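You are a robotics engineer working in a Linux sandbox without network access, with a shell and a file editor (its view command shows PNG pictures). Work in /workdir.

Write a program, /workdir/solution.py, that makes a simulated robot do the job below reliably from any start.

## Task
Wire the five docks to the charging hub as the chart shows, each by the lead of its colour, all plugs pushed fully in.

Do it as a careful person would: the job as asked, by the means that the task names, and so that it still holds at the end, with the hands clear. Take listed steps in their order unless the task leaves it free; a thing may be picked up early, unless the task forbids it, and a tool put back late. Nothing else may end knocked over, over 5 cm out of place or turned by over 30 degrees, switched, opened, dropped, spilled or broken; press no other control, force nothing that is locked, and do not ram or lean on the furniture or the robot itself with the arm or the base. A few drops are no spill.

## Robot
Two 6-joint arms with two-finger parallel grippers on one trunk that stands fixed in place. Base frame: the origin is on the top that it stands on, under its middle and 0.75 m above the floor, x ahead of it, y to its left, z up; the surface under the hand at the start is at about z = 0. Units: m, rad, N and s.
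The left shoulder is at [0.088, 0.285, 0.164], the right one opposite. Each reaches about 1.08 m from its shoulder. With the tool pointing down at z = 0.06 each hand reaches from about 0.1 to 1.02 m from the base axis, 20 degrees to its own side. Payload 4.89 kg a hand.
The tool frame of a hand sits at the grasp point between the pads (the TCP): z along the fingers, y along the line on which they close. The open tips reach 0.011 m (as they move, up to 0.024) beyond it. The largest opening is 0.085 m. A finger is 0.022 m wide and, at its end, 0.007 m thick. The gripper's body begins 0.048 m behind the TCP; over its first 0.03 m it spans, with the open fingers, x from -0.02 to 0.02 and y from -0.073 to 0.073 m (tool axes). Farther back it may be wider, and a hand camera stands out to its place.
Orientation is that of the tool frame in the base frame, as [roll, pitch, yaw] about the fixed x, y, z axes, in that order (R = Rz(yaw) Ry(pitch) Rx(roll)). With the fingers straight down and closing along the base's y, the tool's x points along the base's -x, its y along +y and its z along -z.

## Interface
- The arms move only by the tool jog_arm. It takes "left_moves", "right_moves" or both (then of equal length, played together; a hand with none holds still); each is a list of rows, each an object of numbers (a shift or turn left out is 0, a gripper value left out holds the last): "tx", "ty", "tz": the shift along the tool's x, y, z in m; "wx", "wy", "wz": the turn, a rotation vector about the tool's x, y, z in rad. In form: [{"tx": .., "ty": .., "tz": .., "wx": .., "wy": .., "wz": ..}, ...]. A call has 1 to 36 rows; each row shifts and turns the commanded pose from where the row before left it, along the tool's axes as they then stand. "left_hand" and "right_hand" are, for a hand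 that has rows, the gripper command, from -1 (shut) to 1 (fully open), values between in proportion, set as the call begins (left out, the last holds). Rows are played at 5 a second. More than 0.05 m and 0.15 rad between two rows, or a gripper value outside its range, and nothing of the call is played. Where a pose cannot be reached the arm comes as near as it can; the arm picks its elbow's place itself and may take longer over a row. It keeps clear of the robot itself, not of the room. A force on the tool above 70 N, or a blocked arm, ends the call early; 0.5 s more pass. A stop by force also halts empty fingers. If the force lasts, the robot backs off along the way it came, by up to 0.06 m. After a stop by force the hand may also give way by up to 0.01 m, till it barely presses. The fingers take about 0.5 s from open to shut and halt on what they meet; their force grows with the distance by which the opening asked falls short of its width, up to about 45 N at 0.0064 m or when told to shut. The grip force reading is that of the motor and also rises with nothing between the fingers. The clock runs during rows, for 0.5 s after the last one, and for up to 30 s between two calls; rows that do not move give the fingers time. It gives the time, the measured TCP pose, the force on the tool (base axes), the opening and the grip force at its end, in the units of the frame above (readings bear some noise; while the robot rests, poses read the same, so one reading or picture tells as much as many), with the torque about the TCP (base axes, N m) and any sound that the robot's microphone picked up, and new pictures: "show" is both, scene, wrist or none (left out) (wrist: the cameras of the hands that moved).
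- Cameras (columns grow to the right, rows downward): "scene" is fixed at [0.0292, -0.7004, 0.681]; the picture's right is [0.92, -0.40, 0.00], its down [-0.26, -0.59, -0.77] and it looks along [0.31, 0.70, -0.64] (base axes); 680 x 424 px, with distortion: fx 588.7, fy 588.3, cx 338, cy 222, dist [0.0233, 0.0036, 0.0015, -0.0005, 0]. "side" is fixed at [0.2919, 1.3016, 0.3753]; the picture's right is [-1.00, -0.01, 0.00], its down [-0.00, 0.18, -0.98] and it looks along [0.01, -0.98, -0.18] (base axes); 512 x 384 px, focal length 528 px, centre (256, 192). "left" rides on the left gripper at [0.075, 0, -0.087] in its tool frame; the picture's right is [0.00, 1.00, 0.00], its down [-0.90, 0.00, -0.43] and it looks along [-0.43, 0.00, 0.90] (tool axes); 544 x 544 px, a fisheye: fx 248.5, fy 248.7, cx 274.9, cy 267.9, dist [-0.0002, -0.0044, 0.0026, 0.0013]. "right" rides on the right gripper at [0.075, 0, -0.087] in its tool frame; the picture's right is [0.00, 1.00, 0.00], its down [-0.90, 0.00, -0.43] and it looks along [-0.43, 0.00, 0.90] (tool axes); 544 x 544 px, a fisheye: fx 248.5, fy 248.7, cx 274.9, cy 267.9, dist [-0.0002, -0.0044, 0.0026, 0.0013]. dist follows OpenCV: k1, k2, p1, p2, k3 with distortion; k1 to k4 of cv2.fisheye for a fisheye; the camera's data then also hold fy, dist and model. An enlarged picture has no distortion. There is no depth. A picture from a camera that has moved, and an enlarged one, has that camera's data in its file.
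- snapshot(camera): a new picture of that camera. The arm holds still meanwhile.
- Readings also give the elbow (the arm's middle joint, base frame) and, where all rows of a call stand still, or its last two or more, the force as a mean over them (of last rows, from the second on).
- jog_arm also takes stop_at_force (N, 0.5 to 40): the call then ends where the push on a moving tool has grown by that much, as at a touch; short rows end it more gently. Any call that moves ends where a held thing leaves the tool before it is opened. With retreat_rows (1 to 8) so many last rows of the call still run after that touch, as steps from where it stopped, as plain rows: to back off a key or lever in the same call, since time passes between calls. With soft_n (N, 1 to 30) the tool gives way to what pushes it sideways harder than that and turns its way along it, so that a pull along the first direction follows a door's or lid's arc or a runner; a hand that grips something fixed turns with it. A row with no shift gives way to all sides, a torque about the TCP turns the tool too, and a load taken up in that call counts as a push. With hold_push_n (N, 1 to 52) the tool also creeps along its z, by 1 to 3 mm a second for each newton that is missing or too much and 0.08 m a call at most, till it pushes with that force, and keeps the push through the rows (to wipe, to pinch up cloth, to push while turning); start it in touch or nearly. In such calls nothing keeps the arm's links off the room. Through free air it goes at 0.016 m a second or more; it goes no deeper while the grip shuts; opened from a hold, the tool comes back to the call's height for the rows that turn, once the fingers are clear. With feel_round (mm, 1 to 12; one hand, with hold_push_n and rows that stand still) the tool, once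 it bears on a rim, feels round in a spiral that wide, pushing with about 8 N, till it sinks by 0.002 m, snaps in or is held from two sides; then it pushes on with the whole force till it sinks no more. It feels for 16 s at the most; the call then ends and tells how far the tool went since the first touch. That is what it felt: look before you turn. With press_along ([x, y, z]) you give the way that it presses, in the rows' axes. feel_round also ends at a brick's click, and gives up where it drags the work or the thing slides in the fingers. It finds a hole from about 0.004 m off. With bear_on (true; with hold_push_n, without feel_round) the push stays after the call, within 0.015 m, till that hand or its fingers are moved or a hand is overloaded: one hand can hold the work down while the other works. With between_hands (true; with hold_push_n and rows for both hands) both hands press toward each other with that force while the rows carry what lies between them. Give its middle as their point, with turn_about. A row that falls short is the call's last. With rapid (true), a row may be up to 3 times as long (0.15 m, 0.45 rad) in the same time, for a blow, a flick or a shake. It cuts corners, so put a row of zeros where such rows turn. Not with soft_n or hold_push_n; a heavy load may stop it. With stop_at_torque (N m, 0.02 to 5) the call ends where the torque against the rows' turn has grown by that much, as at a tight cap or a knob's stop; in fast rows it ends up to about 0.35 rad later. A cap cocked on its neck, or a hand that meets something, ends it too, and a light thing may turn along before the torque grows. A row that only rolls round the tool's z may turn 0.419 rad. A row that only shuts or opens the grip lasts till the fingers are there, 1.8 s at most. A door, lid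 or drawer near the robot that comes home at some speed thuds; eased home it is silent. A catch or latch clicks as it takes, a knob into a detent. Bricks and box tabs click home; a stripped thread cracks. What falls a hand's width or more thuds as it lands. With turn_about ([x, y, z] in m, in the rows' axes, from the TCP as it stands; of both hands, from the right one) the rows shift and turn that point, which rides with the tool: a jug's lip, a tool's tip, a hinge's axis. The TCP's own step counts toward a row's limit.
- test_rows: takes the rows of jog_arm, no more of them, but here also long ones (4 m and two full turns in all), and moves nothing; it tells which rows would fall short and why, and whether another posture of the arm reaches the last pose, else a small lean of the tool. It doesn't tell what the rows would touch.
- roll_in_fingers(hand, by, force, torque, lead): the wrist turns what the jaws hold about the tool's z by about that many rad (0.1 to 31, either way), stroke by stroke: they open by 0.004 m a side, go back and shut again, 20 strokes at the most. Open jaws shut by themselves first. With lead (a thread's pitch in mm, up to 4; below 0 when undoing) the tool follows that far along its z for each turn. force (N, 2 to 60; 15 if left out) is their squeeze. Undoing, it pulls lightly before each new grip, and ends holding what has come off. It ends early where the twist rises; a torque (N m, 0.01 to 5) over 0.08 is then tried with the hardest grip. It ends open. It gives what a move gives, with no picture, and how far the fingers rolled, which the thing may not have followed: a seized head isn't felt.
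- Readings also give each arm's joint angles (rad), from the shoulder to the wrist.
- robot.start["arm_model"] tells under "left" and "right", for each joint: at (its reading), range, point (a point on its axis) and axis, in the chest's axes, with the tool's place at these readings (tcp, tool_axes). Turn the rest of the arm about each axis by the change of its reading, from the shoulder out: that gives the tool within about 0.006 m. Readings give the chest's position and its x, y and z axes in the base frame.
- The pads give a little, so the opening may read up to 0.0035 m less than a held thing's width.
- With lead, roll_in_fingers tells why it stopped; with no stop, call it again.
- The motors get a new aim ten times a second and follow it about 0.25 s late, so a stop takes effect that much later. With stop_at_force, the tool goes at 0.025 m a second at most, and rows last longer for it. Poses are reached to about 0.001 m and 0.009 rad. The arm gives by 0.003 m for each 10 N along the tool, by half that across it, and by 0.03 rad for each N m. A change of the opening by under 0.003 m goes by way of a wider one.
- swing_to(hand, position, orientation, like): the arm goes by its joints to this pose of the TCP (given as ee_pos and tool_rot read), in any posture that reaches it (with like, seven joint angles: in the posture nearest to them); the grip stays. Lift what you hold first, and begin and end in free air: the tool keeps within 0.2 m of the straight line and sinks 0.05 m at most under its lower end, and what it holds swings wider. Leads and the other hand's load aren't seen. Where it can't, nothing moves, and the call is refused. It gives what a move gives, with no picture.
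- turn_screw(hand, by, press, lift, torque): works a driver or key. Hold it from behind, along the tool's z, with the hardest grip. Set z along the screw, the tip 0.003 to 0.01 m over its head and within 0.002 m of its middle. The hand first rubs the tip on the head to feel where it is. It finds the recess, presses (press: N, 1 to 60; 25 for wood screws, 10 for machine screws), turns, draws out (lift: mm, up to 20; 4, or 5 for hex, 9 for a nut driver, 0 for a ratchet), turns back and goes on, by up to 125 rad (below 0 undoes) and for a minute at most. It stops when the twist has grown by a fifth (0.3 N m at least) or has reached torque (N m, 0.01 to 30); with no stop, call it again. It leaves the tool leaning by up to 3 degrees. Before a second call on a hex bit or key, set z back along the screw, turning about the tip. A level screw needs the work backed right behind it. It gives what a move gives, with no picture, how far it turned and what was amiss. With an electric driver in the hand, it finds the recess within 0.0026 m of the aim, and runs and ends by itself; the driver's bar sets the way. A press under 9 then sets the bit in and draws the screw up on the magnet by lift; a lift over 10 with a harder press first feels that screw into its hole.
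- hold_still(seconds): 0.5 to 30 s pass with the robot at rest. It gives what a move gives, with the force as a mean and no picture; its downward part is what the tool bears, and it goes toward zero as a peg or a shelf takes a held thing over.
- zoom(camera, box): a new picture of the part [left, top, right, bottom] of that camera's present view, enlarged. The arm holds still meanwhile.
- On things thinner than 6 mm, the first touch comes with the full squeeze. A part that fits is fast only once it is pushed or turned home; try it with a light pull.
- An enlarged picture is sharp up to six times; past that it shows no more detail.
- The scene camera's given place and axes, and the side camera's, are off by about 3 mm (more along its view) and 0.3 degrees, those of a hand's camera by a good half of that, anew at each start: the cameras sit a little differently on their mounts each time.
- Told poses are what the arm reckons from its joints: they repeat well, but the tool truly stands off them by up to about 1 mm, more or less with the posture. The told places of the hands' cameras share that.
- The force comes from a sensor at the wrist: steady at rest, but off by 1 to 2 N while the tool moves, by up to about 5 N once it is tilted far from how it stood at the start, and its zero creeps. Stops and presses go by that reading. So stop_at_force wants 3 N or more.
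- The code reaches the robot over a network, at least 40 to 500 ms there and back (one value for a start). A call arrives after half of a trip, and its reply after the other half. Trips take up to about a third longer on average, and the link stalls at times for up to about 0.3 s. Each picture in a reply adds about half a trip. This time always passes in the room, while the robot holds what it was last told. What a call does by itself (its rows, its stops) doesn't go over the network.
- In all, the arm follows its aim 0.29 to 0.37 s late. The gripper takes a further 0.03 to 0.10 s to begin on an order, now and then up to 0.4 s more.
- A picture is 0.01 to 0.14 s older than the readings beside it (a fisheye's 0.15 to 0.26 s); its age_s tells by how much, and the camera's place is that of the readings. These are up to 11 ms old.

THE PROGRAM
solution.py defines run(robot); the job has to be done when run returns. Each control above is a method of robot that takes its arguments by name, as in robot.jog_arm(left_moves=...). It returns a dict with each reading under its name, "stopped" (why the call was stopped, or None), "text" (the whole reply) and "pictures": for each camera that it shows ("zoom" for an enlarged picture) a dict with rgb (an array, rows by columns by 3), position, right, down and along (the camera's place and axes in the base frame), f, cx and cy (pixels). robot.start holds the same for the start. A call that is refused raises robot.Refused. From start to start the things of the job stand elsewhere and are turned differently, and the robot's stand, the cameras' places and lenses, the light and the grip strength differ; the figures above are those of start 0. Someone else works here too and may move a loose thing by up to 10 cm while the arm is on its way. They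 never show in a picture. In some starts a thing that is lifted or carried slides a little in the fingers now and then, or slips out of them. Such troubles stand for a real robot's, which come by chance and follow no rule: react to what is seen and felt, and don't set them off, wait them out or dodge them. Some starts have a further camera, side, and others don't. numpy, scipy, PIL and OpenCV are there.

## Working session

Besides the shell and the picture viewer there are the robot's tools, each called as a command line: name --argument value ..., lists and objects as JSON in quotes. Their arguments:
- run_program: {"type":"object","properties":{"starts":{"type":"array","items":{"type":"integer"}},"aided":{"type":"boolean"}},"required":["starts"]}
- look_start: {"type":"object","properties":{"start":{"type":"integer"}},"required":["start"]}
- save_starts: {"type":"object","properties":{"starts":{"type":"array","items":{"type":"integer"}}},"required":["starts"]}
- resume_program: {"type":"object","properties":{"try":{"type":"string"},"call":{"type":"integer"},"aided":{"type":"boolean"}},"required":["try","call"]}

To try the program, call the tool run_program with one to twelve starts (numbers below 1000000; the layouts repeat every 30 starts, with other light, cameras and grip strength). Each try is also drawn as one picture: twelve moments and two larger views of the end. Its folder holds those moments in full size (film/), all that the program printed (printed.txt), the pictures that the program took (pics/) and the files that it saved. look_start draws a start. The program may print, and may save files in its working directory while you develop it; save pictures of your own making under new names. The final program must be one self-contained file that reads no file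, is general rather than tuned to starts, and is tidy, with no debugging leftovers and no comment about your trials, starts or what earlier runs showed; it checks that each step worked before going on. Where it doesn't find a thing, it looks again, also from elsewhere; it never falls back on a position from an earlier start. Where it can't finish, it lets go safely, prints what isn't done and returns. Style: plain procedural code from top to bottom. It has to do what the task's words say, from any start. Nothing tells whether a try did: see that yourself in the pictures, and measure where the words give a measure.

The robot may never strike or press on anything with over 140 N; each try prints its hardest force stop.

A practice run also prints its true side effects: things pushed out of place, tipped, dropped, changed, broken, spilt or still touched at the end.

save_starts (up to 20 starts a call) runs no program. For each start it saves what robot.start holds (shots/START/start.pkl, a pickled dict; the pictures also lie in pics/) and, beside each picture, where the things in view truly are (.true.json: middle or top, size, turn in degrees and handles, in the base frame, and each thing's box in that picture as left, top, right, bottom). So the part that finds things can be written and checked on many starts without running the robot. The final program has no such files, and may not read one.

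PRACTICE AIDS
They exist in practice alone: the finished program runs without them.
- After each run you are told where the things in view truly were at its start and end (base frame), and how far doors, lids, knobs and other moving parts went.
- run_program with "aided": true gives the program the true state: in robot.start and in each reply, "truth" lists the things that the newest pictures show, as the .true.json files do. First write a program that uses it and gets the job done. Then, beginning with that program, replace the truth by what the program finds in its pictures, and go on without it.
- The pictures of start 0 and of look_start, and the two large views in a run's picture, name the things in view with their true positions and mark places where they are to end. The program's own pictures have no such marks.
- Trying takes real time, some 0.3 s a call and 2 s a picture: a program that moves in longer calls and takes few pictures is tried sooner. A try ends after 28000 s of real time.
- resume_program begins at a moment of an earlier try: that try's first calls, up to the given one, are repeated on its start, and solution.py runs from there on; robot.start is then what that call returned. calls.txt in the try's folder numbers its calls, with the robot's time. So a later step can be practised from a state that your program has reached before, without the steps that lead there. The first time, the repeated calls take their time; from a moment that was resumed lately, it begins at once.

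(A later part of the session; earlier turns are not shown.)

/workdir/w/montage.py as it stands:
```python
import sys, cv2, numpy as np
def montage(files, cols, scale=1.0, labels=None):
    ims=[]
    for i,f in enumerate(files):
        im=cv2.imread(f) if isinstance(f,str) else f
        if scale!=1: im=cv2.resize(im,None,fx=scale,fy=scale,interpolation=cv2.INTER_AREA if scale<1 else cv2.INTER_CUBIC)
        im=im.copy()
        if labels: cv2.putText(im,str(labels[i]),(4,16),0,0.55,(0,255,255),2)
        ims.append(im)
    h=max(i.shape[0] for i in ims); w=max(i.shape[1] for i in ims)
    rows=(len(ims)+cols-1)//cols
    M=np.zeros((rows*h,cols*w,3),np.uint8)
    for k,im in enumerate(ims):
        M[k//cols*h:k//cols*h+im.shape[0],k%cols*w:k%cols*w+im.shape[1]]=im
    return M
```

```bash
cd /workdir && cat src/70_handle.py src/80_init.py src/90_run.py w/dbg.py
```

```text
# ---------------------------------------------------------------- grips

def above(pose, height):
    return pose + np.r_[0, 0, height, 0, 0, 0]


def grip_on(plug, lean, about_turn=0.0):
    """The tool's place and axes in a plug's frame, with the pads reaching nearly to its underside."""
    axes = axes_of(make_pose(np.zeros(3), lean, about_turn))
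    tips = np.array([-0.0107, 0.0, min(0.0015, plug["height"] / 6) - plug["height"] / 2 + 0.011 * abs(np.sin(lean))])
    return tips - FINGER_REACH * axes[:, 2], axes


def hand_at(front, frame, grip):
    """The hand's pose for a plug in this grip with its front face at a place."""
    roll, pitch, yaw = Rotation.from_matrix(frame @ grip[1]).as_euler("xyz")
    return make_pose(front + frame @ grip[0], -pitch, yaw, wrap(roll - np.pi))


def over_floor(pose, width, floor):
    """The pose, raised till fingers that stand open round this width are clear of a floor."""
    half = (width + FINGER_PLAY) / 2 + 0.007
    corners = np.array([[x, y, FINGER_REACH] for x in (-0.011, 0.011) for y in (-half, half)])
    return above(pose, max(0.0, floor - (pose[:3] + corners @ axes_of(pose).T)[:, 2].min()))


def grasp_pose(plug, lean=GRASP_TILT, about_turn=0.0, floor=0.0006):
    return over_floor(hand_at(plug["front"], plug["frame"], grip_on(plug, lean, about_turn)), plug["width"], floor)


def socket_pose(socket, grip, offset=(0.0, 0.0, 0.0)):
    """The pose with the tip of the plug in the hand at this offset from a socket's mouth."""
    front = socket["place"] + world["axes"] @ offset + PLUGS[socket["kind"]]["tip"] * UP
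    return hand_at(front, plug_frame(world["yaw"] + np.pi, np.pi / 2), grip)


def can_grasp(hand, pose):
    return (reachable(hand, pose, above(pose, 0.04), at_socket=True)
            and reachable(hand, above(pose, 0.08), raised(pose, CRUISE)))


def hands_for(plug, socket):
    """The hands that can take a plug as it lies and put it into the socket."""
    grip, pose = grip_on(plug, GRASP_TILT), grasp_pose(plug)
    return [hand for hand in hands() if can_grasp(hand, pose) and reachable(
        hand, socket_pose(socket, grip), socket_pose(socket, grip, [-0.012, 0, 0.07]), at_socket=True)]


def easy_for(socket, front, way):
    """Whether a plug laid about here can be taken for the socket."""
    return all(hands_for(level_plug(socket["kind"], front + slip * way, yaw_of(way) + turn), socket)
               for slip in (-0.02, 0.015) for turn in (-0.17, 0.17))


def steep_grasp(plug, floor=0.0006):
    """Hand, lean and turn for taking a plug from as steeply above as may be; or None."""
    near = "left" if plug["front"][1] > 0 else "right"
    for tilt in np.radians([0, 12, -12, 24, -24, 36, -36]):
        for hand in hands() if abs(plug["front"][1]) < 0.12 else (near, OTHER[near]):
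            for turn in sorted((0.0, np.pi), key=lambda turn: np.cos(plug["lie"][5] + turn)):
                lean = np.clip(tilt + np.cos(turn) * plug["lie"][4], -0.9, 0.9)
                if can_grasp(hand, grasp_pose(plug, lean, turn, floor)):
                    return hand, lean, turn
    return None


def crowded(plug, seen, behind, length):
    """Whether something lies where the fingertips come down beside a plug."""
    across = np.cross(UP, plug["way"])
    for side in (-1, 1):
        middle = plug["front"] * [1, 1, 0] - behind * plug["way"] + side * (plug["width"] / 2 + 0.0095) * across
        patch = grid(middle + 0.003 * UP, plug["way"], across, (length, 0.009), 0.0005)
        if (sample(seen["view"], patch, seen["bare"]) < 0.4).mean() > 0.03:
            return True
    return False


# ---------------------------------------------------------------- taking up and laying down

def look_again(hand, lead, plug):
    """The plug as the hand that hovers over it sees it."""
    view = zoom(hand, plug["front"] - BODY / 2 * plug["way"], 0.04)
    share = cv2.GaussianBlur(tint_shares(view["rgb"], wood_in(view["rgb"]))[lead["colour"]], (0, 0), 1.5)
    lie, misfit = fit_plug([{"view": view, "share": share}], plug["kind"], plug["lie"], [0, 1, 5])
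    if misfit > 0.4 or np.linalg.norm(lie[:3] - plug["front"]) > 0.008:
        raise Trouble("the plug is no longer where it was")
    return {**plug, **lying_plug(plug["kind"], lie)}


def grasp(hand, lead, plug, lean, about_turn=0.0, floor=0.0006, short=0.0015):
    """Shuts the fingers on a plug or a cable; they may come to rest by so much short of their aim."""
    travel(hand, above(grasp_pose(plug, lean, about_turn, floor), 0.04), at_socket=True)
    set_fingers(hand, 0.042)
    if plug["kind"] != "cable":
        plug = look_again(hand, lead, plug)
    pose = grasp_pose(plug, lean, about_turn, floor)
    follow(hand, [above(pose, 0.02)], **{hand + "_hand": finger_order(plug["width"] + FINGER_PLAY)})
    if follow(hand, [pose], stop_at_force=6) and measured(hand)[2] > pose[2] + short:
        shift(hand, 0.05 * UP)
        raise Trouble("the fingers came down on something")
    width, pose = set_fingers(hand, 0.0), measured(hand)
    place = plug["frame"].T @ (pose[:3] - plug["front"]) * [1, 0, 1]
    world["held"] = {"hand": hand, "lead": lead, "plug": plug, "width": width, "anchor": anchor_of(lead),
                     "slack": TETHER - plug.get("from plug", 0.0), "grip": (place, grip_on(plug, lean, about_turn)[1])}
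    if not 0.3 * plug["width"] < width < 0.021:
        let_go(hand)
        raise Trouble(f"the fingers hold {width * 1000:.0f} mm")
    inspect(hand)


def let_go(hand):
    """Opens the fingers a little and draws them back."""
    world["held"] = None
    set_fingers(hand, world["reply"][hand + "_grip_width"] + FINGER_PLAY)
    back = measured(hand) + np.r_[axes_of(measured(hand)) @ [0, 0, -0.035], 0, 0, 0]
    up = raised(back, CRUISE)
    follow(hand, [back, up] if path_is_clear(hand, [back, up], at_socket=True) else [back], 0.7)


def carry(hand, path, pace=0.5):
    stopped = follow(hand, path, pace)
    if stopped:
        raise Trouble(f"stopped while carrying: {stopped}")


def room_at(colour, *places):
    """How much bare table there is round each of the places, the lead of this colour aside."""
    points, shares, hidden = world["table"]
    bare = (cv2.blur(shares["wood"] + shares["shade"] + shares[colour], (3, 3)) > 0.5) & ~hidden
    room = ndimage.distance_transform_edt(bare) * 0.0015
    return [ndimage.map_coordinates(room, ((some - points[0, 0]) @ -world["axes"][:, :2] / 0.0015).T, order=1)
            for some in places]


def lies_from(source, reach, start, colour):
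    """Places and ways for what is drawn from start over the table, the best first.

    Its cable comes from the source and should end up straight for that reach.
    """
    x, y, yaw = (part.ravel() for part in np.meshgrid(np.arange(0.1, world["origin"][0] + 0.01, 0.02),
                                                      np.arange(-0.36, 0.37, 0.024), np.radians(np.arange(0, 360, 15))))
    fronts, ways = np.c_[x, y, 0 * x], np.c_[np.cos(yaw), np.sin(yaw), 0 * x]
    out = (fronts - source)[:, :2]
    bend = wrap(np.arctan2(out[:, 1], out[:, 0]) - yaw)
    front, rear, cable = room_at(colour, fronts + 0.005 * ways, fronts - 0.03 * ways, fronts - 0.08 * ways)
    worth = (np.minimum(np.minimum(front, rear), 0.035) + 0.4 * np.minimum(cable, 0.015) - 0.008 * bend ** 2
             - 0.15 * np.maximum(reach - np.linalg.norm(out, axis=1), 0) - 0.04 * np.linalg.norm(fronts - start, axis=1))
    return [(fronts[n], ways[n]) for n in np.argsort(-worth) if min(front[n], rear[n]) > 0.012]


def lay_down(hand, source, reach, suits):
    """Draws what the hand holds to bare table, to a lie that suits, and lets go. False if there is none.

    It is kept low, since a cable that hangs from a level plug stays bent. A plug on edge is tipped over.
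    """
    held, start = world["held"], measured(hand)
    plug = held["plug"]
    on_edge = plug["kind"] in ("wide", "flat") and held["width"] < 0.0105
    rolls = np.copysign(0.8, plug["roll"]) * np.array([-1, 1]) if on_edge else [0.0]
    for front, way in lies_from(source, reach, start[:3] * [1, 1, 0], held["lead"]["colour"]):
        if held["anchor"] is not None and np.linalg.norm((front - held["anchor"])[:2]) > held["slack"] - 0.04:
            continue
        poses = [over_floor(hand_at(front + plug["height"] / 2 * UP, plug_frame(yaw_of(way), 0.0, roll), held["grip"]),
                            plug["width"], 0.001) for roll in rolls]
        pose = next((pose for pose in poses if can_grasp(hand, pose)), None)
        if pose is None or not suits(front, way):
            continue
        low = min(start[2], pose[2] + plug["low"]) + 0.03
        path = find_path(hand, start, above(pose, 0.02), low, detours=start[2] > low)
        if path:
            carry(hand, path)
            follow(hand, [above(pose, -0.001)], stop_at_force=4)
            held["lead"]["last seen"] = front
            let_go(hand)
            return True
    return False


def move_plug(lead, plug, socket):
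    """Takes a plug from above and lays it where it can be taken for the socket."""
    floor = plug["low"] + (0.0043 if crowded(plug, plug["sightings"][0], 0.0107, 0.026) else 0.0006)
    choice = steep_grasp(plug, floor)
    if not choice:
        return False
    hand, lean, turn = choice
    grasp(hand, lead, plug, lean, turn, floor, short=plug["low"] + plug["height"] - 0.003 - floor)
    source = plug["front"] - 0.13 * plug["way"]
    if plug["kind"] != socket["kind"]:
        return lay_down(hand, source, 0.32, lambda front, way: True)
    return lay_down(hand, source, 0.13, lambda front, way: (np.linalg.norm((front - plug["front"])[:2]) > 0.03
                                                            and easy_for(socket, front, way)))


def tow_plug(lead, plug, socket):
    """Draws a plug that the fingers cannot get at into the open by its cable."""
    seen, stretch = trace_cable(lead, plug)
    places = [{**level_plug("cable", place + 0.0107 * way, yaw_of(way)), "low": 0.0, "from plug": 0.03 + 0.01 * number}
              for number, (place, way) in enumerate(stretch) if number > 1]
    for cable in sorted(places, key=lambda cable: abs(cable["from plug"] - 0.08) + crowded(cable, seen, 0.0107, 0.026)):
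        choice = steep_grasp(cable)
        if choice:
            grasp(choice[0], lead, cable, *choice[1:], short=0.005)
            length = cable["from plug"]
            return lay_down(choice[0], plug["front"], length + 0.1, lambda front, way: (
                room_at(lead["colour"], [front - length * way])[0] > 0.02
                and steep_grasp(level_plug(plug["kind"], front - length * way, yaw_of(-way)))))
    return False


# ---------------------------------------------------------------- plugging in

def hang_pose(place, yaw, height=HANG):
    return make_pose([place[0], place[1], height], 0.0, yaw)


def lift_whole(hand):
    """Lifts a lead by the plug in the hand till its other end hangs free."""
    pose = measured(hand)
    inward = np.array([0.3, 0.0]) - pose[:2]
    for share in (0.0, 0.2, 0.4, 0.7, 1.0):
        top = hang_pose(pose[:2] + share * inward, pose[5])
        path = reachable(hand, top) and find_path(hand, pose, top, 0.1)
        if path:
            return carry(hand, path)
    raise Trouble("no room to lift the lead")


def bring_to_hub(hand, lead):
    """Carries a lead by its wide plug toward the hub, setting the other plug down where it is easily taken."""
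    port, dock = lead["hub"]["place"] * [1, 1, 0], lead["dock"]["place"]
    lift_whole(hand)
    side = np.sign(to_station(dock)[1] - to_station(port)[1])
    turns, reaches = np.transpose(list(product(np.radians([*range(-90, -20, 10), *range(30, 91, 10)]), (0.18, 0.22, 0.25))))
    ways = np.array([heading(world["yaw"] + np.pi + turn) for turn in turns])
    fronts = port + reaches[:, None] * ways
    worth = (np.minimum(np.min(room_at(lead["colour"], fronts, fronts - 0.035 * ways), axis=0), 0.05)
             - 0.008 * abs(turns + 0.9 * side) - 0.1 * abs(reaches - 0.22)
             + [0.03 * easy_for(lead["dock"], front, way) for front, way in zip(fronts, ways)])
    for best in np.argsort(-worth):
        front, way = fronts[best], ways[best]
        trail = [hang_pose(front - back * way, world["yaw"] + np.sign(turns[best]) * np.pi / 2, height)
                 for back, height in ((0.02, HANG), (0.04, 0.3), (0.21, 0.15))]
        path = reachable(hand, *trail) and path_is_clear(hand, trail) and find_path(hand, measured(hand), trail[0], HANG)
        if path:
            carry(hand, path, 0.35)
            carry(hand, trail[1:], 0.4)
            lead["last seen"] = front
            return
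    raise Trouble("no place for the lead's other end")


def lift_tethered(hand):
    pose, anchor = measured(hand), world["held"]["anchor"]
    nearer = raised(pose + np.r_[0.2 * (anchor - pose[:3])[:2], 0, 0, 0, 0], CRUISE)
    for path in ([above(pose, 0.04), nearer], [raised(pose, CRUISE)]):
        if path_is_clear(hand, [pose, *path], at_socket=True):
            return carry(hand, path)
    raise Trouble("no room to lift the plug")


def press(hand, force, rows=3, **options):
    down = axes_of(measured(hand)).T @ -UP
    return jog(hand, [{}] * rows, hold_push_n=force, press_along=[float(part) for part in down], **options)


def plug_in(hand, socket):
    """Feels the plug in the hand into a socket, pushes it home and lets go."""
    grip = world["held"]["grip"]
    travel(hand, socket_pose(socket, grip, [-0.012, 0, 0.07]), CRUISE, 0.5)
    for aside, radius in ((0.0, 4), (0.008, 7), (-0.008, 10)):
        follow(hand, [socket_pose(socket, grip, [-0.012, aside, 0.015])], 0.4, stop_at_force=8)
        if not follow(hand, [socket_pose(socket, grip, [-0.012, aside, -0.008])], 0.05, stop_at_force=3):
            break
        deck = measured(hand)[2]
        extra = deck - socket_pose(socket, grip)[2]
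        follow(hand, [socket_pose(socket, grip, [*place, extra + 0.002]) for place in ([-0.012, aside], [0, 0])], 0.2)
        world["sounds"].clear()
        follow(hand, [socket_pose(socket, grip, [0, 0, extra - 0.003])], 0.04, stop_at_force=3)
        inspect(hand)
        press(hand, 16, feel_round=radius)
        if "snap" not in world["sounds"] and deck - measured(hand)[2] > 0.002:
            print("jam", deck - measured(hand)[2])
            press(hand, 18, rows=15, soft_n=2)
        print(f"{socket['kind']} {hand} extra {extra*1000:.1f} depth {(deck - measured(hand)[2])*1000:.1f} {world['sounds']} off {(measured(hand)-socket_pose(socket, grip))[:2]*1000}")
        if "snap" in world["sounds"]:
            socket["seated"] = True
            world["wiring"].append(to_station(socket["place"]) + [[-0.006, -0.01, -DECK], [0.006, 0.01, 0.045]])
            return let_go(hand)
        shift(hand, 0.02 * UP, 0.2)
    shift(hand, 0.06 * UP, 0.4)
    raise Trouble("the plug did not go in")


def seat_plug(lead, plug, socket):
    """Takes a plug as it lies and puts it into the socket. False if it does not lie well for that."""
    if plug["kind"] != socket["kind"] or plug["on edge"] or crowded(plug, plug["sightings"][0], 0.019, 0.014):
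        return False
    able = hands_for(plug, socket)
    if not able:
        return False
    hand = able[0]
    grasp(hand, lead, plug, GRASP_TILT)
    if abs(world["held"]["width"] - plug["width"]) > 0.0015:
        width = world["held"]["width"]
        let_go(hand)
        raise Trouble(f"the plug sits askew, {width * 1000:.0f} mm wide")
    if anchor_of(lead) is None:
        bring_to_hub(hand, lead)
    else:
        lift_tethered(hand)
    plug_in(hand, socket)
    return True


def free_hand(socket):
    """After a step that failed: lays down what a hand still holds."""
    held = world["held"]
    if not held:
        return
    hand, lead = held["hand"], held["lead"]
    try:
        source = lead["last seen"] if held["anchor"] is None else held["anchor"]
        if not (lay_down(hand, source, 0.2, lambda front, way: easy_for(socket, front, way))
                or lay_down(hand, source, 0.2, lambda front, way: True)):
            raise Trouble("no place to lay the plug")
    except Trouble as trouble:
        print(trouble)
        world["held"] = None
        shift(hand, (0.03 - measured(hand)[2]) * UP, stop_at_force=4)
        let_go(hand)


def connect(lead, end):
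    """Seats one end of a lead. A way of handling the plug that fails gives place to the next."""
    socket, before, ways = lead[end], np.zeros(3), []
    for _ in range(10):
        try:
            plug = find_plug(lead, socket["kind"])
            note(lead, end, plug)
            if not ways or np.linalg.norm(plug["front"] - before) > 0.015:
                before, ways = plug["front"], [seat_plug, move_plug, tow_plug]
            while ways and not ways.pop(0)(lead, plug, socket) and not world["held"]:
                pass
        except Trouble as trouble:
            print(f"{lead['colour']} lead, {end} end: {trouble}")
        free_hand(socket)
        if socket.get("seated"):
            return True
    return False


# ---------------------------------------------------------------- the job

def set_up(robot):
    start = robot.start
    world.clear()
    world.update({"robot": robot, "reply": start, "sounds": [], "shoulder": {}, "mount": {},
                  "lens": {}, "camera error": {}, "wiring": [], "held": None, "out": "right",
                  "fixtures": np.array([[[0.0, -1.0, 0.0], [1.0, 1.0, 0.2]]])})
    set_station([0, 0], 0.0)
    for hand in SIDE:
        pose = measured(hand)
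        view = as_view(hand, start["pictures"][hand]) if hand in start["pictures"] else snapshot(hand)
        tool = axes_of(pose)
        world["lens"][hand] = view
        world["mount"][hand] = (tool.T @ (view["told"][0] - pose[:3]), view["told"][1] @ tool)
        world["camera error"][hand] = np.zeros(6)
        world["shoulder"][hand] = np.add(start["chest position"], start["arm_model"][hand]["point"][0])


def place_leads(leads):
    """Notes where each lead lies, and sorts those first that lie among the hub and the docks."""
    hand = stand(from_station([-0.05, 0.0, 0.42]), 0.05, np.pi)
    table = table_map(snapshot(hand))
    for lead in leads:
        spots = plug_spots(table, lead["colour"])
        lead["last seen"] = spots[0] if spots else from_station([-0.1, 0.0, 0.0])
        lead["rear"] = max((to_station(spot)[0] for spot in spots[:2]), default=-1)
    return sorted(leads, key=lambda lead: lead["rear"] < -0.03)


def run(robot):
    set_up(robot)
    sockets = find_station()
    ports = measure_hub()
    docks = [measure_dock(rough) for rough in sockets]
    leads = place_leads(read_chart(ports, docks))
    print([(l["colour"], to_station(l["hub"]["place"])[1].round(3), to_station(l["dock"]["place"])[:2].round(4).tolist()) for l in leads])
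    for lead in leads:
        if connect(lead, "hub"):
            connect(lead, "dock")
    hand = stand(from_station([-0.05, 0.0, 0.42]), 0.05, np.pi)
    snapshot(hand)
    travel(hand, park_pose(hand))


import time, pickle, json
np.set_printoptions(precision=4, suppress=True, linewidth=200)
_call = call
CAP = 1300
DBG = {"n": 0, "truth": {}, "t0": time.time(), "pic": 0}
def log(*a):
    with open("log.txt", "a") as f:
        print(*a, file=f)
def call(name, **arguments):
    r = _call(name, **arguments)
    DBG["n"] += 1
    if r.get("clock", 0) > CAP:
        log("## CAP")
        raise SystemExit
    for t in r.get("truth") or []:
        DBG["truth"][t["name"]] = t
    if r.get("pictures"):
        DBG["pic"] += 1
        with open("truth.jsonl", "a") as f:
            f.write(json.dumps({"n": DBG["n"], "pic": DBG["pic"], "tag": DBG.get("tag"), "truth": r.get("truth"),
              "cam": {h: e.tolist() for h, e in world["camera error"].items()}, "origin": world["origin"].tolist(), "yaw": world.get("yaw", 0),
              "hand": arguments.get("camera"), "pose": {h: measured(h).tolist() for h in SIDE}}) + "\n")
    ex = [l[:200] for l in r["text"].split("\n") if l and not l.startswith(("left_", "right_", "chest", "clock", "left j", "right j"))]
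    hand = next((h for h in SIDE if h + "_moves" in arguments), None)
    if hand:
        m = measured(hand)
        log(f"  [{DBG['n']}] t={r['clock']} {hand} n={len(arguments[hand+'_moves'])} {m[:3]} {np.degrees(m[3:]).round(1)} F={r[hand+'_force']} w={r[hand+'_grip_width']}", {k: v for k, v in arguments.items() if not k.endswith("moves") and k != "press_along"} or "", ex or "")
    else:
        log(f"  [{DBG['n']}] pic{DBG['pic']} {name} {arguments}")
    return r
_print = print
def print(*a, **k):
    if "file" in k:
        return _print(*a, **k)
    log("##", round(world["reply"]["clock"]), *a)
def truth_of(colour, kind):
    return DBG["truth"].get(colour + (" wide" if kind == "wide" else " small") + " plug")
def inspect(hand):
    held = world["held"]
    if not DBG["truth"]: return
    DBG["tag"] = "inhand " + held["lead"]["colour"] + " " + held["plug"]["kind"]
    pose = measured(hand)
    zoom(hand, pose[:3] + axes_of(pose) @ [-0.003, 0, 0.03], 0.04)
    DBG["tag"] = None
    t = truth_of(held["lead"]["colour"], held["plug"]["kind"])
    if t and held["plug"]["kind"] != "cable":
        F = axes_of(pose) @ held["grip"][1].T
        c = pose[:3] - F @ held["grip"][0] - F[:, 0] * (0.036 - t["size"][2] / 2)
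        log("##    inhand pic", DBG["pic"], hand, "err", (F.T @ (np.array(t["centre"]) - c) * 1e3).round(1), "tilt", t["tilt"], "thought", round(np.degrees(np.arccos(-F[2, 0]))), "w", world["reply"][hand + "_grip_width"])
def note(lead, end, p):
    t = truth_of(lead["colour"], p["kind"]); s = ""
    if t:
        c = p["front"] - plug_frame(*p["lie"][:2:-1])[:, 0] * (0.036 - t["size"][2] / 2)
        s = f"true slope {90 - t['tilt']} err {((c - np.array(t['centre'])) * 1e3).round(1)}"
    print(lead["colour"], end, p["kind"], "pic", DBG["pic"], p["front"][:2].round(3), np.degrees(p["lie"][3:]).round(), "low", round(p["low"] * 1e3), "views", len(p["sightings"]), "mis", round(p["misfit"], 2), s)
def _wrap(name):
    f = globals()[name]
    def g(*a, **k):
        t0 = time.process_time()
        r = f(*a, **k)
        log("##   ", name, r, round(time.process_time() - t0, 1), "s", "to", world["reply"]["clock"])
        return r
    globals()[name] = g
for _n in ("move_plug", "tow_plug"): _wrap(_n)
```

```bash
cd /workdir && cat src/40_cam.py src/60_plugs.py src/68_find.py
```

```text
# ---------------------------------------------------------------- cameras

def mounted(hand):
    """Place and axes (rows: right, down, along) of the hand's camera in the tool frame, as corrected."""
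    place, axes = world["mount"][hand]
    error = world["camera error"][hand]
    return place + error[:3] @ axes, Rotation.from_rotvec(error[3:]).as_matrix() @ axes


def as_view(hand, picture):
    return {**picture, "hand": hand, "told": (np.array(picture["position"], float), np.array(
        [picture["right"], picture["down"], picture["along"]], float))}


def eye(view):
    place, axes = view["told"]
    error = world["camera error"][view["hand"]]
    return place + error[:3] @ axes, Rotation.from_rotvec(error[3:]).as_matrix() @ axes


def project(view, points):
    place, axes = eye(view)
    local = (np.asarray(points, float) - place) @ axes.T
    x, y, z = local[..., 0], local[..., 1], local[..., 2]
    if view.get("model") == "fisheye":
        radius = np.hypot(x, y) + 1e-9
        angle = np.arctan2(radius, z)
        scale = angle * np.polyval([*view["dist"][::-1], 1], angle ** 2) / radius
    else:
        scale = 1 / np.maximum(z, 1e-6)
    return np.stack([view["cx"] + view["f"] * x * scale,
                     view["cy"] + view.get("fy", view["f"]) * y * scale], axis=-1)


def sight_line(view, point):
    place = eye(view)[0]
    return place, unit(point - place)


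def at_height(view, point, height):
    """Where the line of sight through a point crosses another height."""
    place, way = sight_line(view, point)
    return place + way * (height - place[2]) / way[2]


def sample(view, points, image=None):
    pixels = project(view, points).astype(np.float32)
    image = view["rgb"] if image is None else image
    return cv2.remap(image.astype(np.float32), pixels[..., 0], pixels[..., 1], cv2.INTER_LINEAR)


def grid(middle, down, right, size, step):
    """The points of a flat patch, rows along down and columns along right."""
    rows, columns = (np.arange(-round(s / step / 2), round(s / step / 2) + 1) * step for s in size)
    return middle + rows[:, None, None] * np.asarray(down) + columns[None, :, None] * np.asarray(right)


def grid_point(points, row, column):
    return points[0, 0] + row * (points[1, 0] - points[0, 0]) + column * (points[0, 1] - points[0, 0])


def snapshot(hand):
    return as_view(hand, call("snapshot", camera=hand)["pictures"][hand])


def zoom(hand, middle, radius):
    """An enlarged picture of the ball of this radius round a point."""
    pose, (place, axes) = measured(hand), world["mount"][hand]
    tool = axes_of(pose)
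    now = {**world["lens"][hand], "hand": hand, "told": (pose[:3] + tool @ place, axes @ tool.T)}
    half = max(45.0, now["f"] * radius / np.linalg.norm(middle - now["told"][0]))
    rows, columns = world["lens"][hand]["rgb"].shape[:2]
    u, v = np.clip(project(now, middle), half, [columns - half, rows - half])
    box = [int(round(edge)) for edge in (u - half, v - half, u + half, v + half)]
    return as_view(hand, call("zoom", camera=hand, box=box)["pictures"]["zoom"])


def camera_pose(hand, place, tilt, yaw):
    """The pose that puts the hand's camera at a place."""
    pose = make_pose(place, tilt, yaw)
    pose[:3] -= axes_of(pose) @ mounted(hand)[0]
    return pose


# ---------------------------------------------------------------- seeing plugs

# Logarithmic colour against the table's wood: red over green, blue over green, brightness.
TINTS = {
    "wood": (0.0, 0.0, 0.0), "shade": (0.0, 0.0, -0.7), "dark": (-0.1, 0.3, -1.0), "grey": (-0.1, 0.3, -0.4),
    "white": (-0.11, 0.31, 0.3), "red": (0.55, 0.2, -0.45), "green": (-0.58, -0.06, 0.0),
    "blue": (-0.42, 0.72, -0.25), "yellow": (0.06, -0.48, 0.15),
}
# Places in a plug's middle plane: ahead of its body's front face, and across.
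AHEAD, ACROSS = grid(np.array([-0.014, 0.0]), [1, 0], [0, 1], (0.056, 0.03), 0.0005).transpose(2, 0, 1)


def log_colour(image):
    red, green, blue = np.moveaxis(np.log(np.asarray(image, np.float32) + 8), -1, 0)
    return np.stack([red - green, blue - green, green], axis=-1)


def wood_in(image):
    """The table's colour: yellower than most else in a picture, but less so than a yellow lead."""
    colours = log_colour(cv2.blur(image, (3, 3))[::3, ::3]).reshape(-1, 3)
    colours = colours[colours[:, 2] >= min(3.9, np.median(colours[:, 2]))]
    low, high = np.percentile(colours[:, 1], [18, 45])
    return np.median(colours[(colours[:, 1] >= low) & (colours[:, 1] <= high)], axis=0)


def tint_shares(image, wood):
    """For each tint, how surely each pixel has it."""
    colour = log_colour(cv2.GaussianBlur(image, (0, 0), 0.8)) - wood
    apart = np.array([(((colour - tint) * [1, 1, 0.4]) ** 2).sum(axis=-1) for tint in TINTS.values()], np.float32)
    odds = np.exp((apart.min(axis=0) - apart) / 0.03)
    return dict(zip(TINTS, odds / odds.sum(axis=0)))


def behind_fixture(view, points):
    """Which points a view cannot show for the hub, the docks and what stands behind them."""
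    start, ends = to_station(eye(view)[0]), to_station(points)
    hidden = np.zeros(points.shape[:-1], bool)
    for box in world["fixtures"]:
        crossings = np.array([(corner - start) / (ends - start + 1e-9) for corner in box])
        enters, leaves = crossings.min(axis=0).max(axis=-1), crossings.max(axis=0).min(axis=-1)
        hidden |= (enters < leaves) & (enters < 1)
    return hidden


def table_map(view):
    """The table before the docks as a view shows it: points, tint shares, and where it is hidden."""
    points, image = top_view(view, [0.24, 0.0, 0.005], (0.72, 1.3), 0.0015)
    hidden = behind_fixture(view, points) | (image.max(axis=2) < 12)
    wood = wood_in(top_view(view, eye(view)[0] * [1, 1, 0], (0.3, 0.4), 0.002)[1])
    colour = log_colour(image) - wood
    woody = ((abs(colour) < [0.22, 0.22, 0.6]).all(axis=2) & ~hidden).astype(np.float32)[..., None]
    local = cv2.blur(colour * woody, (45, 45)) / (cv2.blur(woody, (45, 45))[..., None] + 0.02)
    return points, tint_shares(image, wood + local), hidden


def plug_spots(table, colour):
    """Places where a blob of the colour might be a plug, the likeliest first."""
    points, shares, hidden = table
    size, step = (0.045, 0.045), 0.0015
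    core, ring = disc_shape(size, step, 0.009), disc_shape(size, step, 0.044) - disc_shape(size, step, 0.03)
    score = cv2.filter2D(shares[colour], -1, core / core.sum() - ring / ring.sum()) - 0.2 * hidden
    score -= 0.5 * cv2.filter2D(1 - shares["wood"] - shares["shade"], -1, ring / ring.sum())
    spots = []
    while len(spots) < 6:
        row, column, best = peak(score)
        if best < 0.2:
            break
        spots.append(grid_point(points, row, column))
        score[np.linalg.norm(points - spots[-1], axis=2) < 0.022] = 0
    return spots


def plug_outline(width, longer=0.0):
    """A plug's coloured part as seen from above, and how much each place counts."""
    body = np.minimum(width / 2 - abs(ACROSS), BODY / 2 + longer - abs(AHEAD + BODY / 2))
    neck = np.minimum(np.interp(AHEAD, [-0.037, -0.035, -BODY], [0.0019, 0.0026, 0.0033]) - abs(ACROSS), -0.01 - AHEAD)
    metal = (AHEAD > 0.0005) & (AHEAD < 0.012) & (abs(ACROSS) < 0.008)
    return np.clip(np.maximum(body, neck) / 0.0012 + 0.5, 0, 1), ~metal


def fit_outline(view, share, front, way):
    """Slides, turns and widens a level plug's outline till it fits the pixels of its colour."""
    across = np.cross(UP, way)
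    sight = sight_line(view, front)[1]

    def placed(guess):
        turned = np.cos(guess[2]) * way + np.sin(guess[2]) * across
        return front + guess[0] * way + guess[1] * across, turned

    def misses(guess):
        middle, turned = placed(guess)
        points = middle + AHEAD[..., None] * turned + ACROSS[..., None] * np.cross(UP, turned)
        outline, counts = plug_outline(guess[3], 0.0035 * abs(sight @ turned / sight[2]))
        return (sample(view, points, share) - outline)[counts]

    steps = np.array([0.0003, 0.0003, 0.015, 0.0003])
    fit = least_squares(misses, [0, 0, 0, 0.013], x_scale=steps, max_nfev=25, ftol=1e-3, jac=lambda guess: np.array(
        [(misses(guess + step) - misses(guess - step)) / (2 * step.sum()) for step in np.diag(steps)]).T)
    front, way = placed(fit.x)
    return {"front": front, "way": way, "width": fit.x[3],
            "misfit": 2 * fit.cost / max(plug_outline(fit.x[3])[0].sum(), 1)}


def sight_plug(view, colour, spot):
    """The plug of this colour near a spot in an enlarged view, taken to lie level; or None."""
    shares = tint_shares(view["rgb"], wood_in(view["rgb"]))
    share = cv2.GaussianBlur(shares[colour], (0, 0), 1.5)
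    inner, outer = plug_outline(0.009)[0], plug_outline(0.02)[0]
    around = (1 - outer) * plug_outline(0.02)[1]
    pattern = (inner / inner.sum() - around / around.sum())[::2, ::2].astype(np.float32)
    guesses = []
    for yaw in np.radians(np.arange(0, 360, 10)):
        points = grid(spot, heading(yaw), heading(yaw + np.pi / 2), (0.09, 0.06), 0.001)
        row, column, score = peak(cv2.matchTemplate(sample(view, points, share), pattern, cv2.TM_CCORR))
        guesses.append((score, grid_point(points, row - AHEAD[0, 0] / 0.001, column - ACROSS[0, 0] / 0.001), heading(yaw)))
    best = max(guesses, key=lambda guess: guess[0])
    opposite = max((guess for guess in guesses if guess[2] @ best[2] < -0.8), key=lambda guess: guess[0])
    seen = min((fit_outline(view, share, front, way) for _, front, way in (best, opposite)), key=lambda fit: fit["misfit"])
    if seen["misfit"] > 0.45 or not 0.0065 < seen["width"] < 0.028:
        return None
    return {**seen, "view": view, "share": share, "bare": shares["wood"] + shares["shade"]}


def slant_of(seen):
    """How far from the side a plug was seen: the camera's offset across it over the camera's height."""
    offset = eye(seen["view"])[0] - seen["front"]
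    return offset @ np.cross(UP, seen["way"]) / offset[2]


def plug_frame(yaw, slope=0.0, roll=0.0):
    """A plug's axes as columns: toward its tip, across, up. With slope the tip points down."""
    return Rotation.from_euler("xyz", [roll, slope, yaw]).as_matrix()


def prism(*sections):
    """Points round the sections (place along the plug, width, thickness, corner radius) of a convex part."""
    turns = np.radians(np.arange(11.25, 360, 22.5))
    ways = np.c_[np.cos(turns), np.sin(turns)]
    return np.vstack([np.c_[np.full(len(ways), along), np.sign(ways) * [width / 2 - corner, thick / 2 - corner] + corner * ways]
                      for along, width, thick, corner in sections])


def plug_parts(kind):
    """A plug's body, strain relief, stub of cable and metal tip."""
    width, thick, corner, tip = PLUGS[kind].values()
    metal = (width - 0.005, thick - 0.005, min(corner, thick / 2 - 0.0025))
    return [prism((0.0, width, thick, corner), (-BODY, width, thick, corner)),
            prism((-BODY, 0.0066, 0.0066, 0.0033), (-0.035, 0.0052, 0.0052, 0.0026)),
            prism((-0.035, 0.004, 0.004, 0.002), (-0.07, 0.004, 0.004, 0.002)),
            prism((0.0, *metal), (tip, *metal))]


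def depth_inside(corners, pixels):
    """How far inside the corners' convex hull the pixels lie."""
    hull = cv2.convexHull(corners.astype(np.float32)).reshape(-1, 2)
    normals = (np.roll(hull, -1, axis=0) - hull)[:, ::-1] * [-1, 1]
    normals /= np.linalg.norm(normals, axis=1)[:, None] + 1e-9
    return (normals @ pixels.T - (hull * normals).sum(axis=1)[:, None]).min(axis=0)


def fit_plug(sightings, kind, lie, free):
    """Fits a plug's outline to the views. Its lie is [x, y, z of its front face, roll, slope, yaw].

    Only the free entries of the lie change. Returns the lie and the share of the outline that is amiss.
    """
    parts, patches = plug_parts(kind), []
    way = plug_frame(*lie[:2:-1])[:, 0]
    middle = lie[:3] - 0.014 * way
    for seen in sightings:
        place, sight = sight_line(seen["view"], middle)
        across = unit(np.cross(sight, way))
        points = grid(middle, np.cross(across, sight), across, (0.054, 0.032), 0.0006)
        blur = 0.0012 * seen["view"]["f"] / np.linalg.norm(middle - place)
        patches.append((seen["view"], project(seen["view"], points).reshape(-1, 2), blur,
                        sample(seen["view"], points, seen["share"]).ravel()))

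    def changed(change):
        return lie + np.eye(6)[free].T @ change

    def misses(change):
        now, result = changed(change), []
        frame = plug_frame(*now[:2:-1])
        for view, pixels, blur, share in patches:
            covers = [np.clip(depth_inside(project(view, now[:3] + part @ frame.T), pixels) / blur + 0.5, 0, 1)
                      for part in parts]
            coloured = np.max(covers[:3], axis=0)
            result.append((share - coloured) * (1 - 0.8 * covers[3] * (1 - coloured)))
        return np.concatenate(result)

    steps = np.array([0.0003, 0.0003, 0.0003, 0.04, 0.015, 0.015])[free]
    fit = least_squares(misses, np.zeros(len(free)), x_scale=10 * steps, max_nfev=15, ftol=3e-3, jac=lambda change: np.array(
        [(misses(change + step) - misses(change - step)) / (2 * step.sum()) for step in np.diag(steps)]).T)
    return changed(fit.x), 2 * fit.cost / len(patches) / (BODY * 0.015 / 0.0006 ** 2)


def lying_plug(kind, lie):
    """A plug as the fingers meet it: its width and height, and the frame in which to take it."""
    roll = 0.0 if kind == "round" else wrap(2 * lie[3]) / 2
    on_edge = abs(roll) > 0.7
    askew = roll - on_edge * np.sign(roll) * np.pi / 2
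    sizes = PLUGS[kind]["width"], PLUGS[kind]["thick"]
    return {"kind": kind, "lie": lie, "front": lie[:3], "way": heading(lie[5]), "roll": roll, "on edge": on_edge,
            "width": sizes[int(on_edge)], "height": sizes[1 - on_edge],
            "frame": plug_frame(lie[5], lie[4], np.sign(askew) * np.clip(abs(askew) - 0.26, 0, 0.26))}


def level_plug(kind, front, yaw):
    return lying_plug(kind, np.array([front[0], front[1], PLUGS[kind]["thick"] / 2, 0.0, 0.0, yaw]))


def underside(kind, lie):
    return (lie[:3] + np.vstack(plug_parts(kind)[::3]) @ plug_frame(*lie[:2:-1]).T)[:, 2].min()


def plug_from(sightings, kinds):
    """The plug that two sightings from different sides show, or None. One sighting is taken as level."""
    first = sightings[0]
    lie, free = np.r_[first["front"], 0, 0, yaw_of(first["way"])], [0, 1, 5]
    if len(sightings) > 1:
        lines = [sight_line(seen["view"], seen["front"] - 0.01 * seen["way"]) for seen in sightings]
        reach = np.linalg.lstsq(np.c_[lines[0][1], -lines[1][1]], lines[1][0] - lines[0][0], rcond=None)[0]
        way = unit(np.cross(*[np.cross(sight, seen["way"]) for (_, sight), seen in zip(lines, sightings)]))
        way *= np.sign(way @ first["way"])
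        lie = np.r_[lines[0][0] + reach[0] * lines[0][1] + 0.01 * way, 0, -np.arcsin(way[2]), yaw_of(way)]
        free = [0, 1, 2, 3, 4, 5]
    fits = [(*fit_plug(sightings, kind, lie + [0, 0, 0, roll, 0, 0], [n for n in free if n != 3 or kind != "round"]), kind)
            for kind in kinds for roll in ([0.0] if kind == "round" else [0.0, np.pi / 2, -0.8, 0.8])]
    lie, misfit, kind = min(fits, key=lambda fit: fit[1] + 0.012 * abs(np.sin(fit[0][3]))
                            + min(4 * abs(underside(fit[2], fit[0])), 0.02) * (len(sightings) > 1))
    if misfit > 0.4:
        return None
    low = underside(kind, lie)
    if low < 0.0025:
        lie[:3], low = at_height(first["view"], lie[:3], lie[2] - low), 0.0
    return {**lying_plug(kind, lie), "low": low, "misfit": misfit, "sightings": sightings}


# ---------------------------------------------------------------- finding a lead's plugs

def anchor_of(lead):
    """Where the lead is fast, if one of its plugs is seated."""
    seated = [lead[end] for end in ("hub", "dock") if lead[end].get("seated")]
    return seated[0]["place"] + 0.036 * UP if seated else None


def side_views(hand, seen):
    """Poses that show a plug from another side than a sighting does, the nearest first."""
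    now, middle, poses = measured(hand), seen["front"] - BODY / 2 * seen["way"], []
    for slant, ahead, height in product((0.75, -0.75, 0.45, -0.45, 0.0), (0.0, 0.4, -0.4), (0.25, 0.32)):
        sight = -unit(UP + slant * np.cross(UP, seen["way"]) + ahead * seen["way"])
        place = middle + height * sight / sight[2]
        if abs(slant - slant_of(seen)) < 0.45 or box_gap(beads(middle - 0.03 * sight, place, 0.0, 20), FIXTURES) == 0:
            continue
        for yaw in now[5] + np.radians(np.arange(0, 360, 45)):
            if abs(sight @ heading(yaw + np.pi / 2)) < 0.45:
                tilt = np.clip(np.arctan2(sight @ heading(yaw), -sight[2]) + 0.25, -0.4, 0.65)
                poses.append(camera_pose(hand, place, tilt, yaw))
    return (pose for pose in sorted(poses, key=lambda pose: leg_length(now, pose)) if reachable(hand, pose))


def measure_plug(hand, lead, seen):
    """Adds a view from the side to a sighting and returns the plug, or None if it is none."""
    kinds = [lead[end]["kind"] for end in ("hub", "dock") if not lead[end].get("seated")]
    spot = seen["front"] - BODY / 2 * seen["way"]
    for pose in islice(side_views(hand, seen), 0, 25, 24):
        try:
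            travel(hand, pose)
        except Trouble:
            continue
        second = sight_plug(zoom(hand, spot, 0.05), lead["colour"], spot)
        plug = second and second["way"] @ seen["way"] > 0.4 and plug_from([seen, second], kinds)
        if plug:
            return plug
    return plug_from([seen], kinds) if seen["misfit"] < 0.15 else None


def find_plug(lead, kind):
    """The lead's loose plug of this kind; failing that, its other loose plug."""
    x, y = lead["last seen"][:2]
    front, other = world["origin"][0] - 0.09, None
    for number, place in enumerate(([np.clip(x, 0.22, 0.42), np.clip(0.7 * y, -0.2, 0.2)], [front, 0.0], [0.34, 0.2],
                                    [0.34, -0.2], [front + 0.12, 0.0], [0.22, 0.1], [0.22, -0.1])):
        hand = stand([*place, 0.38], 0.1, np.pi)
        if not hand:
            continue
        world["table"], sightings = table_map(snapshot(hand)), []
        for spot in plug_spots(world["table"], lead["colour"]):
            seen = sight_plug(zoom(hand, spot, 0.045), lead["colour"], spot)
            if seen:
                width = PLUGS[kind]["width"] + 0.005 * abs(slant_of(seen))
                sightings.append((abs(seen["width"] - width) + 0.01 * seen["misfit"], seen))
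                if sightings[-1][0] < 0.0015:
                    break
        for _, seen in sorted(sightings, key=lambda sighting: sighting[0])[:3]:
            plug = measure_plug(hand, lead, seen)
            if plug and plug["kind"] == kind:
                lead["last seen"] = plug["front"]
                return plug
            other = other or plug
        if other and number > 0:
            return other
    raise Trouble(f"no loose {lead['colour']} plug is to be seen")


def trace_cable(lead, plug):
    """Looks at the cable behind a plug. Returns the view, and places and ways along it, 0.01 apart."""
    middle = plug["front"] - 0.1 * plug["way"]
    for share in (0.0, 0.3, 0.6, 1.0):
        hand = stand([*(middle[:2] + share * ([0.3, 0.0] - middle[:2])), 0.36], 0.25, np.pi)
        if hand:
            break
    else:
        raise Trouble("no view of the cable")
    view = zoom(hand, middle, 0.11)
    shares = tint_shares(view["rgb"], wood_in(view["rgb"]))
    place, way, stretch = plug["front"] - 0.03 * plug["frame"][:, 0], -plug["way"], []
    place = at_height(view, place, plug["low"] + 0.002)
    for _ in range(18):
        ways = np.array([heading(yaw_of(way) + turn) for turn in np.radians(np.arange(-45, 46, 3))])
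        colour = sample(view, place + ways[:, None] * np.linspace(0.004, 0.016, 7)[:, None], shares[lead["colour"]])
        if colour.mean(axis=1).max() < 0.3:
            break
        way = unit(colour.mean(axis=1) ** 4 @ ways)
        place = place + 0.01 * way
        stretch.append((place, way))
    return {"view": view, "bare": shares["wood"] + shares["shade"]}, stretch
```

```bash
cd /workdir && cat src/65_survey.py; cat w/t11.py w/t12.py w/off.py; nproc
```

```text
# ---------------------------------------------------------------- the survey

# Boxes in the station's frame that the arms keep out of: hub, docks, docked things, the leaning chart.
FIXTURES = np.array([
    [[-0.036, -0.125, 0.0], [0.024, 0.125, DECK]],
    [[0.088, -0.32, 0.0], [0.21, 0.32, DECK]],
    [[0.15, -0.32, 0.0], [0.21, 0.32, 0.19]],
    [[0.23, -0.36, 0.0], [0.5, 0.36, 0.15]],
    [[0.29, -0.36, 0.0], [0.5, 0.36, 0.28]],
])


def stand(place, tilt, yaw, among=None):
    """Brings a hand's camera to a place, fingers open. Returns that hand, or None if neither gets there."""
    for hand in among or hands():
        pose = camera_pose(hand, place, tilt, yaw)
        if reachable(hand, pose):
            try:
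                travel(hand, pose)
            except Trouble as trouble:
                print(trouble)
                continue
            if world["reply"][hand + "_grip_width"] < 0.07:
                set_fingers(hand, 0.085)
            return hand
    return None


def find_station():
    """Sets the station's frame roughly and returns the rough places of the docks' sockets."""
    for place in ([0.33, 0.0, 0.42], [0.42, -0.1, 0.45], [0.42, 0.1, 0.45], [0.25, 0.0, 0.45]):
        hand = stand(place, 0.0, np.pi)
        if hand:
            view = snapshot(hand)
            sockets = spot_docks(view) if spot_hub(view) else None
            if sockets:
                world["fixtures"] = FIXTURES
                return sockets
            set_station([0, 0], 0.0)
    raise Trouble("the hub and its docks are not to be seen")


def measure_hub():
    """Looks at the ports from several sides with each hand; this also calibrates the cameras."""
    middle, sightings = from_station([0, 0, DECK]), []
    for hand in hands():
        for turn, height in ((0, 0.33), (1.2, 0.33), (1.2, 0.17), (0, 0.17), (-1.2, 0.17), (-1.2, 0.33)):
            if stand(middle + height * UP, 0.2, world["yaw"] + np.pi + turn, [hand]):
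                sightings += spot_ports(zoom(hand, middle, 0.3 * height + 0.005))
    if len(sightings) < 15 or fit_hub(sightings) > 0.0015:
        raise Trouble("the hub's ports could not be measured")
    return [{"place": place, "kind": "wide"} for place in port_places([*world["origin"][:2], world["yaw"]])]


def measure_dock(rough):
    """A dock's socket, with the lettering on the dock's front."""
    for offset in ([-0.13, 0, 0.17], [-0.11, 0, 0.22], [-0.12, 0.08, 0.2], [-0.12, -0.08, 0.2], [-0.15, 0, 0.3]):
        hand = stand(rough + world["axes"] @ offset, -0.3, world["yaw"] + np.pi)
        if hand:
            view = zoom(hand, rough - 0.01 * world["axes"][:, 0], 0.06)
            socket = spot_socket(view, rough)
            name = dock_name(view, socket["place"]) if socket else None
            if name is not None:
                return {**socket, "name": name}
    raise Trouble("a dock's socket or name could not be made out")


def zoom_on(hand, patches):
    points = np.reshape(patches, (-1, 3))
    return zoom(hand, points.mean(axis=0), 0.55 * np.ptp(points, axis=0).max() + 0.02)


def read_chart(ports, docks):
    """The leads that the chart asks for, each with its colour, port and dock."""
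    yaw = world["yaw"] + np.pi
    for aside, high in ((0.0, 0.0), (0.08, 0.03), (-0.08, 0.03), (0.0, 0.06), (0.15, 0.0), (-0.15, 0.0)):
        hand = stand(from_station([0.0, aside / 3, 0.34 + high]), 0.1, yaw)
        view = hand and zoom(hand, from_station([0, 0, DECK]), 0.105)
        hand = hand and stand(from_station([0.1, aside, 0.42 + high]), -0.55, yaw)
        rows = hand and spot_chart(snapshot(hand))
        if not rows:
            continue
        numbers = zoom_on(hand, [row["number"] for row in rows])
        names = zoom_on(hand, [row["name"] for row in rows])
        port_of = pair_up([lettering(sample(numbers, row["number"]), light=True) for row in rows],
                          [port_number(view, port["place"]) for port in ports])
        dock_of = pair_up([lettering(sample(names, row["name"])) for row in rows], [dock["name"] for dock in docks])
        if port_of is not None and dock_of is not None:
            return [{"colour": row["colour"], "hub": ports[port], "dock": docks[dock]}
                    for row, port, dock in zip(rows, port_of, dock_of)]
    raise Trouble("the chart could not be read")


from off import *
import time, pickle
class R: pass
r=R(); r.start=pickle.load(open('/workdir/shots/1/start.pkl','rb'))
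rs=records('011_start31'); k=[i for i,x in enumerate(rs) if 'zoom' not in x['file']][3]
set_up(r); set_station(rs[k]['origin'],rs[k]['yaw']); world['fixtures']=FIXTURES
for h in SIDE: world['camera error'][h]=np.array(rs[k]['cam'][h])
world['table']=table_map(view_of(rs[k]))
sock={'place':from_station([0,0,DECK]),'kind':'wide'}
for c in ('blue','red','green','white'):
    f,a=true_front(rs[k]['T'][c+' wide plug'])
    p=level_plug('wide',f,a); t0=time.time()
    print(c,f,np.degrees(a),hands_for(p,sock),steep_grasp(p),time.time()-t0)
    L=lies_from(f-0.13*p['way'],0.13,f*[1,1,0],c)
    for n,(fr,w) in enumerate(L):
        if easy_for(sock,fr,w): print('  ',n,len(L),fr,np.degrees(yaw_of(w)),time.time()-t0); break
    seen=sight_plug(view_of(rs[k]),c,f-0.0125*p['way'])
    print([q.round(2) for q in islice(side_views('right',{'view':view_of(rs[k]),'front':f,'way':p['way']}),0,25,24)])
print(socket_pose(sock,grip_on(p,GRASP_TILT)), grasp_pose(level_plug('wide',[0,0],0)))
import re,sys,glob,numpy as np
def nums(s): return [float(x) for x in re.findall(r'-?\d+\.?\d*',s)]
W=lambda a:(a+180)%360-180
for f in sorted(glob.glob(f'/workdir/runs/{sys.argv[1]}_start*/log.txt')):
    L=open(f).read().splitlines(); prev=None; grasp=None; rel=None; moved=False
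    for l in L:
        m=re.match(r'## \d+ (\w+) (hub|dock) (\w+) pic \d+ \[(.*?)\] \[(.*?)\]',l)
        if m:
            cur=(m[1],m[2],m[3],np.array(nums(m[4])),nums(m[5]))
            if prev and moved and prev[:3]==cur[:3] and grasp and rel:
                h0=prev[4][2]; hr=h0+W(rel[5]-grasp[5]); d=cur[3]-prev[3]
                src=prev[3]-0.13*np.array([np.cos(np.radians(h0)),np.sin(np.radians(h0))])
                o=cur[3]-src; b=np.degrees(np.arctan2(o[1],o[0]))
                print(f[-10:-8],cur[0][:3],cur[1][:3],cur[2][:4],f"h0 {h0:5.0f} moved {np.linalg.norm(d):.2f} reach {np.linalg.norm(o):.2f} bearing {W(b-h0):5.0f} release {W(hr-h0):5.0f} got {W(cur[4][2]-h0):5.0f} roll {prev[4][0]:.0f}->{cur[4][0]:.0f} hroll {rel[3]:.0f}")
            prev=cur; moved=False; grasp=rel=None
        if 'move_plug True' in l: moved=True
        m=re.match(r'\s+\[\d+\] t=\S+ \w+ n=2 \[(.*?)\] \[(.*?)\].*_hand\': (\S+)\}',l)
        if m:
            if float(m[3])==-1: grasp=nums(m[1])+nums(m[2])
            elif grasp and not rel: rel=nums(m[1])+nums(m[2])
import glob, json, os, sys
import numpy as np, cv2
G={}
src=''.join(open(f).read() for f in sorted(glob.glob('/workdir/src/*.py')))
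exec(compile(src,'srcall','exec'),globals())
np.set_printoptions(precision=4, suppress=True, linewidth=200)
from montage import montage
def load_view(f,hand=None):
    f=f.replace('.png','')
    p=json.load(open(f+'.json'))
    p['rgb']=cv2.imread(f+'.png')[:,:,::-1].copy()
    if hand is None: hand='left' if f.endswith('left') else 'right'
    return as_view(hand,p)
def fresh():
    world.clear(); world.update({"camera error":{h:np.zeros(6) for h in SIDE},"origin":np.zeros(3),"axes":np.eye(3),"yaw":0.0,"wiring":[]})
def pics(run):
    return [x for x in sorted(glob.glob(f'/workdir/runs/{run}/pics/*.png')) if '/000_' not in x]
def bgr(im,gain=1): 
    im=np.clip(np.asarray(im,float)*gain,0,255).astype(np.uint8)
    return im[:,:,::-1].copy() if im.ndim==3 else cv2.cvtColor(im,cv2.COLOR_GRAY2BGR)
def records(run):
    fs=pics(run); rs=[json.loads(l) for l in open(f'/workdir/runs/{run}/truth.jsonl')]
    assert len(fs)==len(rs),(len(fs),len(rs))
    T={}
    for f,r in zip(fs,rs):
        r['file']=f
        for t in r['truth'] or []: T[t['name']]=t
        r['T']=dict(T)
    return rs
def view_of(r): return load_view(r['file'],r['hand'])
def restore(r):
    fresh(); set_station(r['origin'],r['yaw'])
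    for h in SIDE: world['camera error'][h]=np.array(r['cam'][h])
FIX=np.array([[[-0.036,-0.125,0],[0.023,0.125,0.03]],[[0.088,-0.32,0],[0.2,0.32,0.033]],[[0.15,-0.32,0],[0.2,0.32,0.19]],[[0.23,-0.35,0],[0.5,0.35,0.15]],[[0.29,-0.35,0],[0.5,0.35,0.28]]])
def true_front(t):
    a=np.radians(t['yaw'])+np.pi/2; L=t['size'][2]
    return np.array(t['centre'])+heading(a)*(0.036-L/2),a
def calibrate(rs):
    restore(rs[1]); S=[]
    for r in rs:
        if r['tag'].startswith('cal'): S+=spot_ports(view_of(r))
    fit_hub(S); world['fixtures']=FIX
2
```

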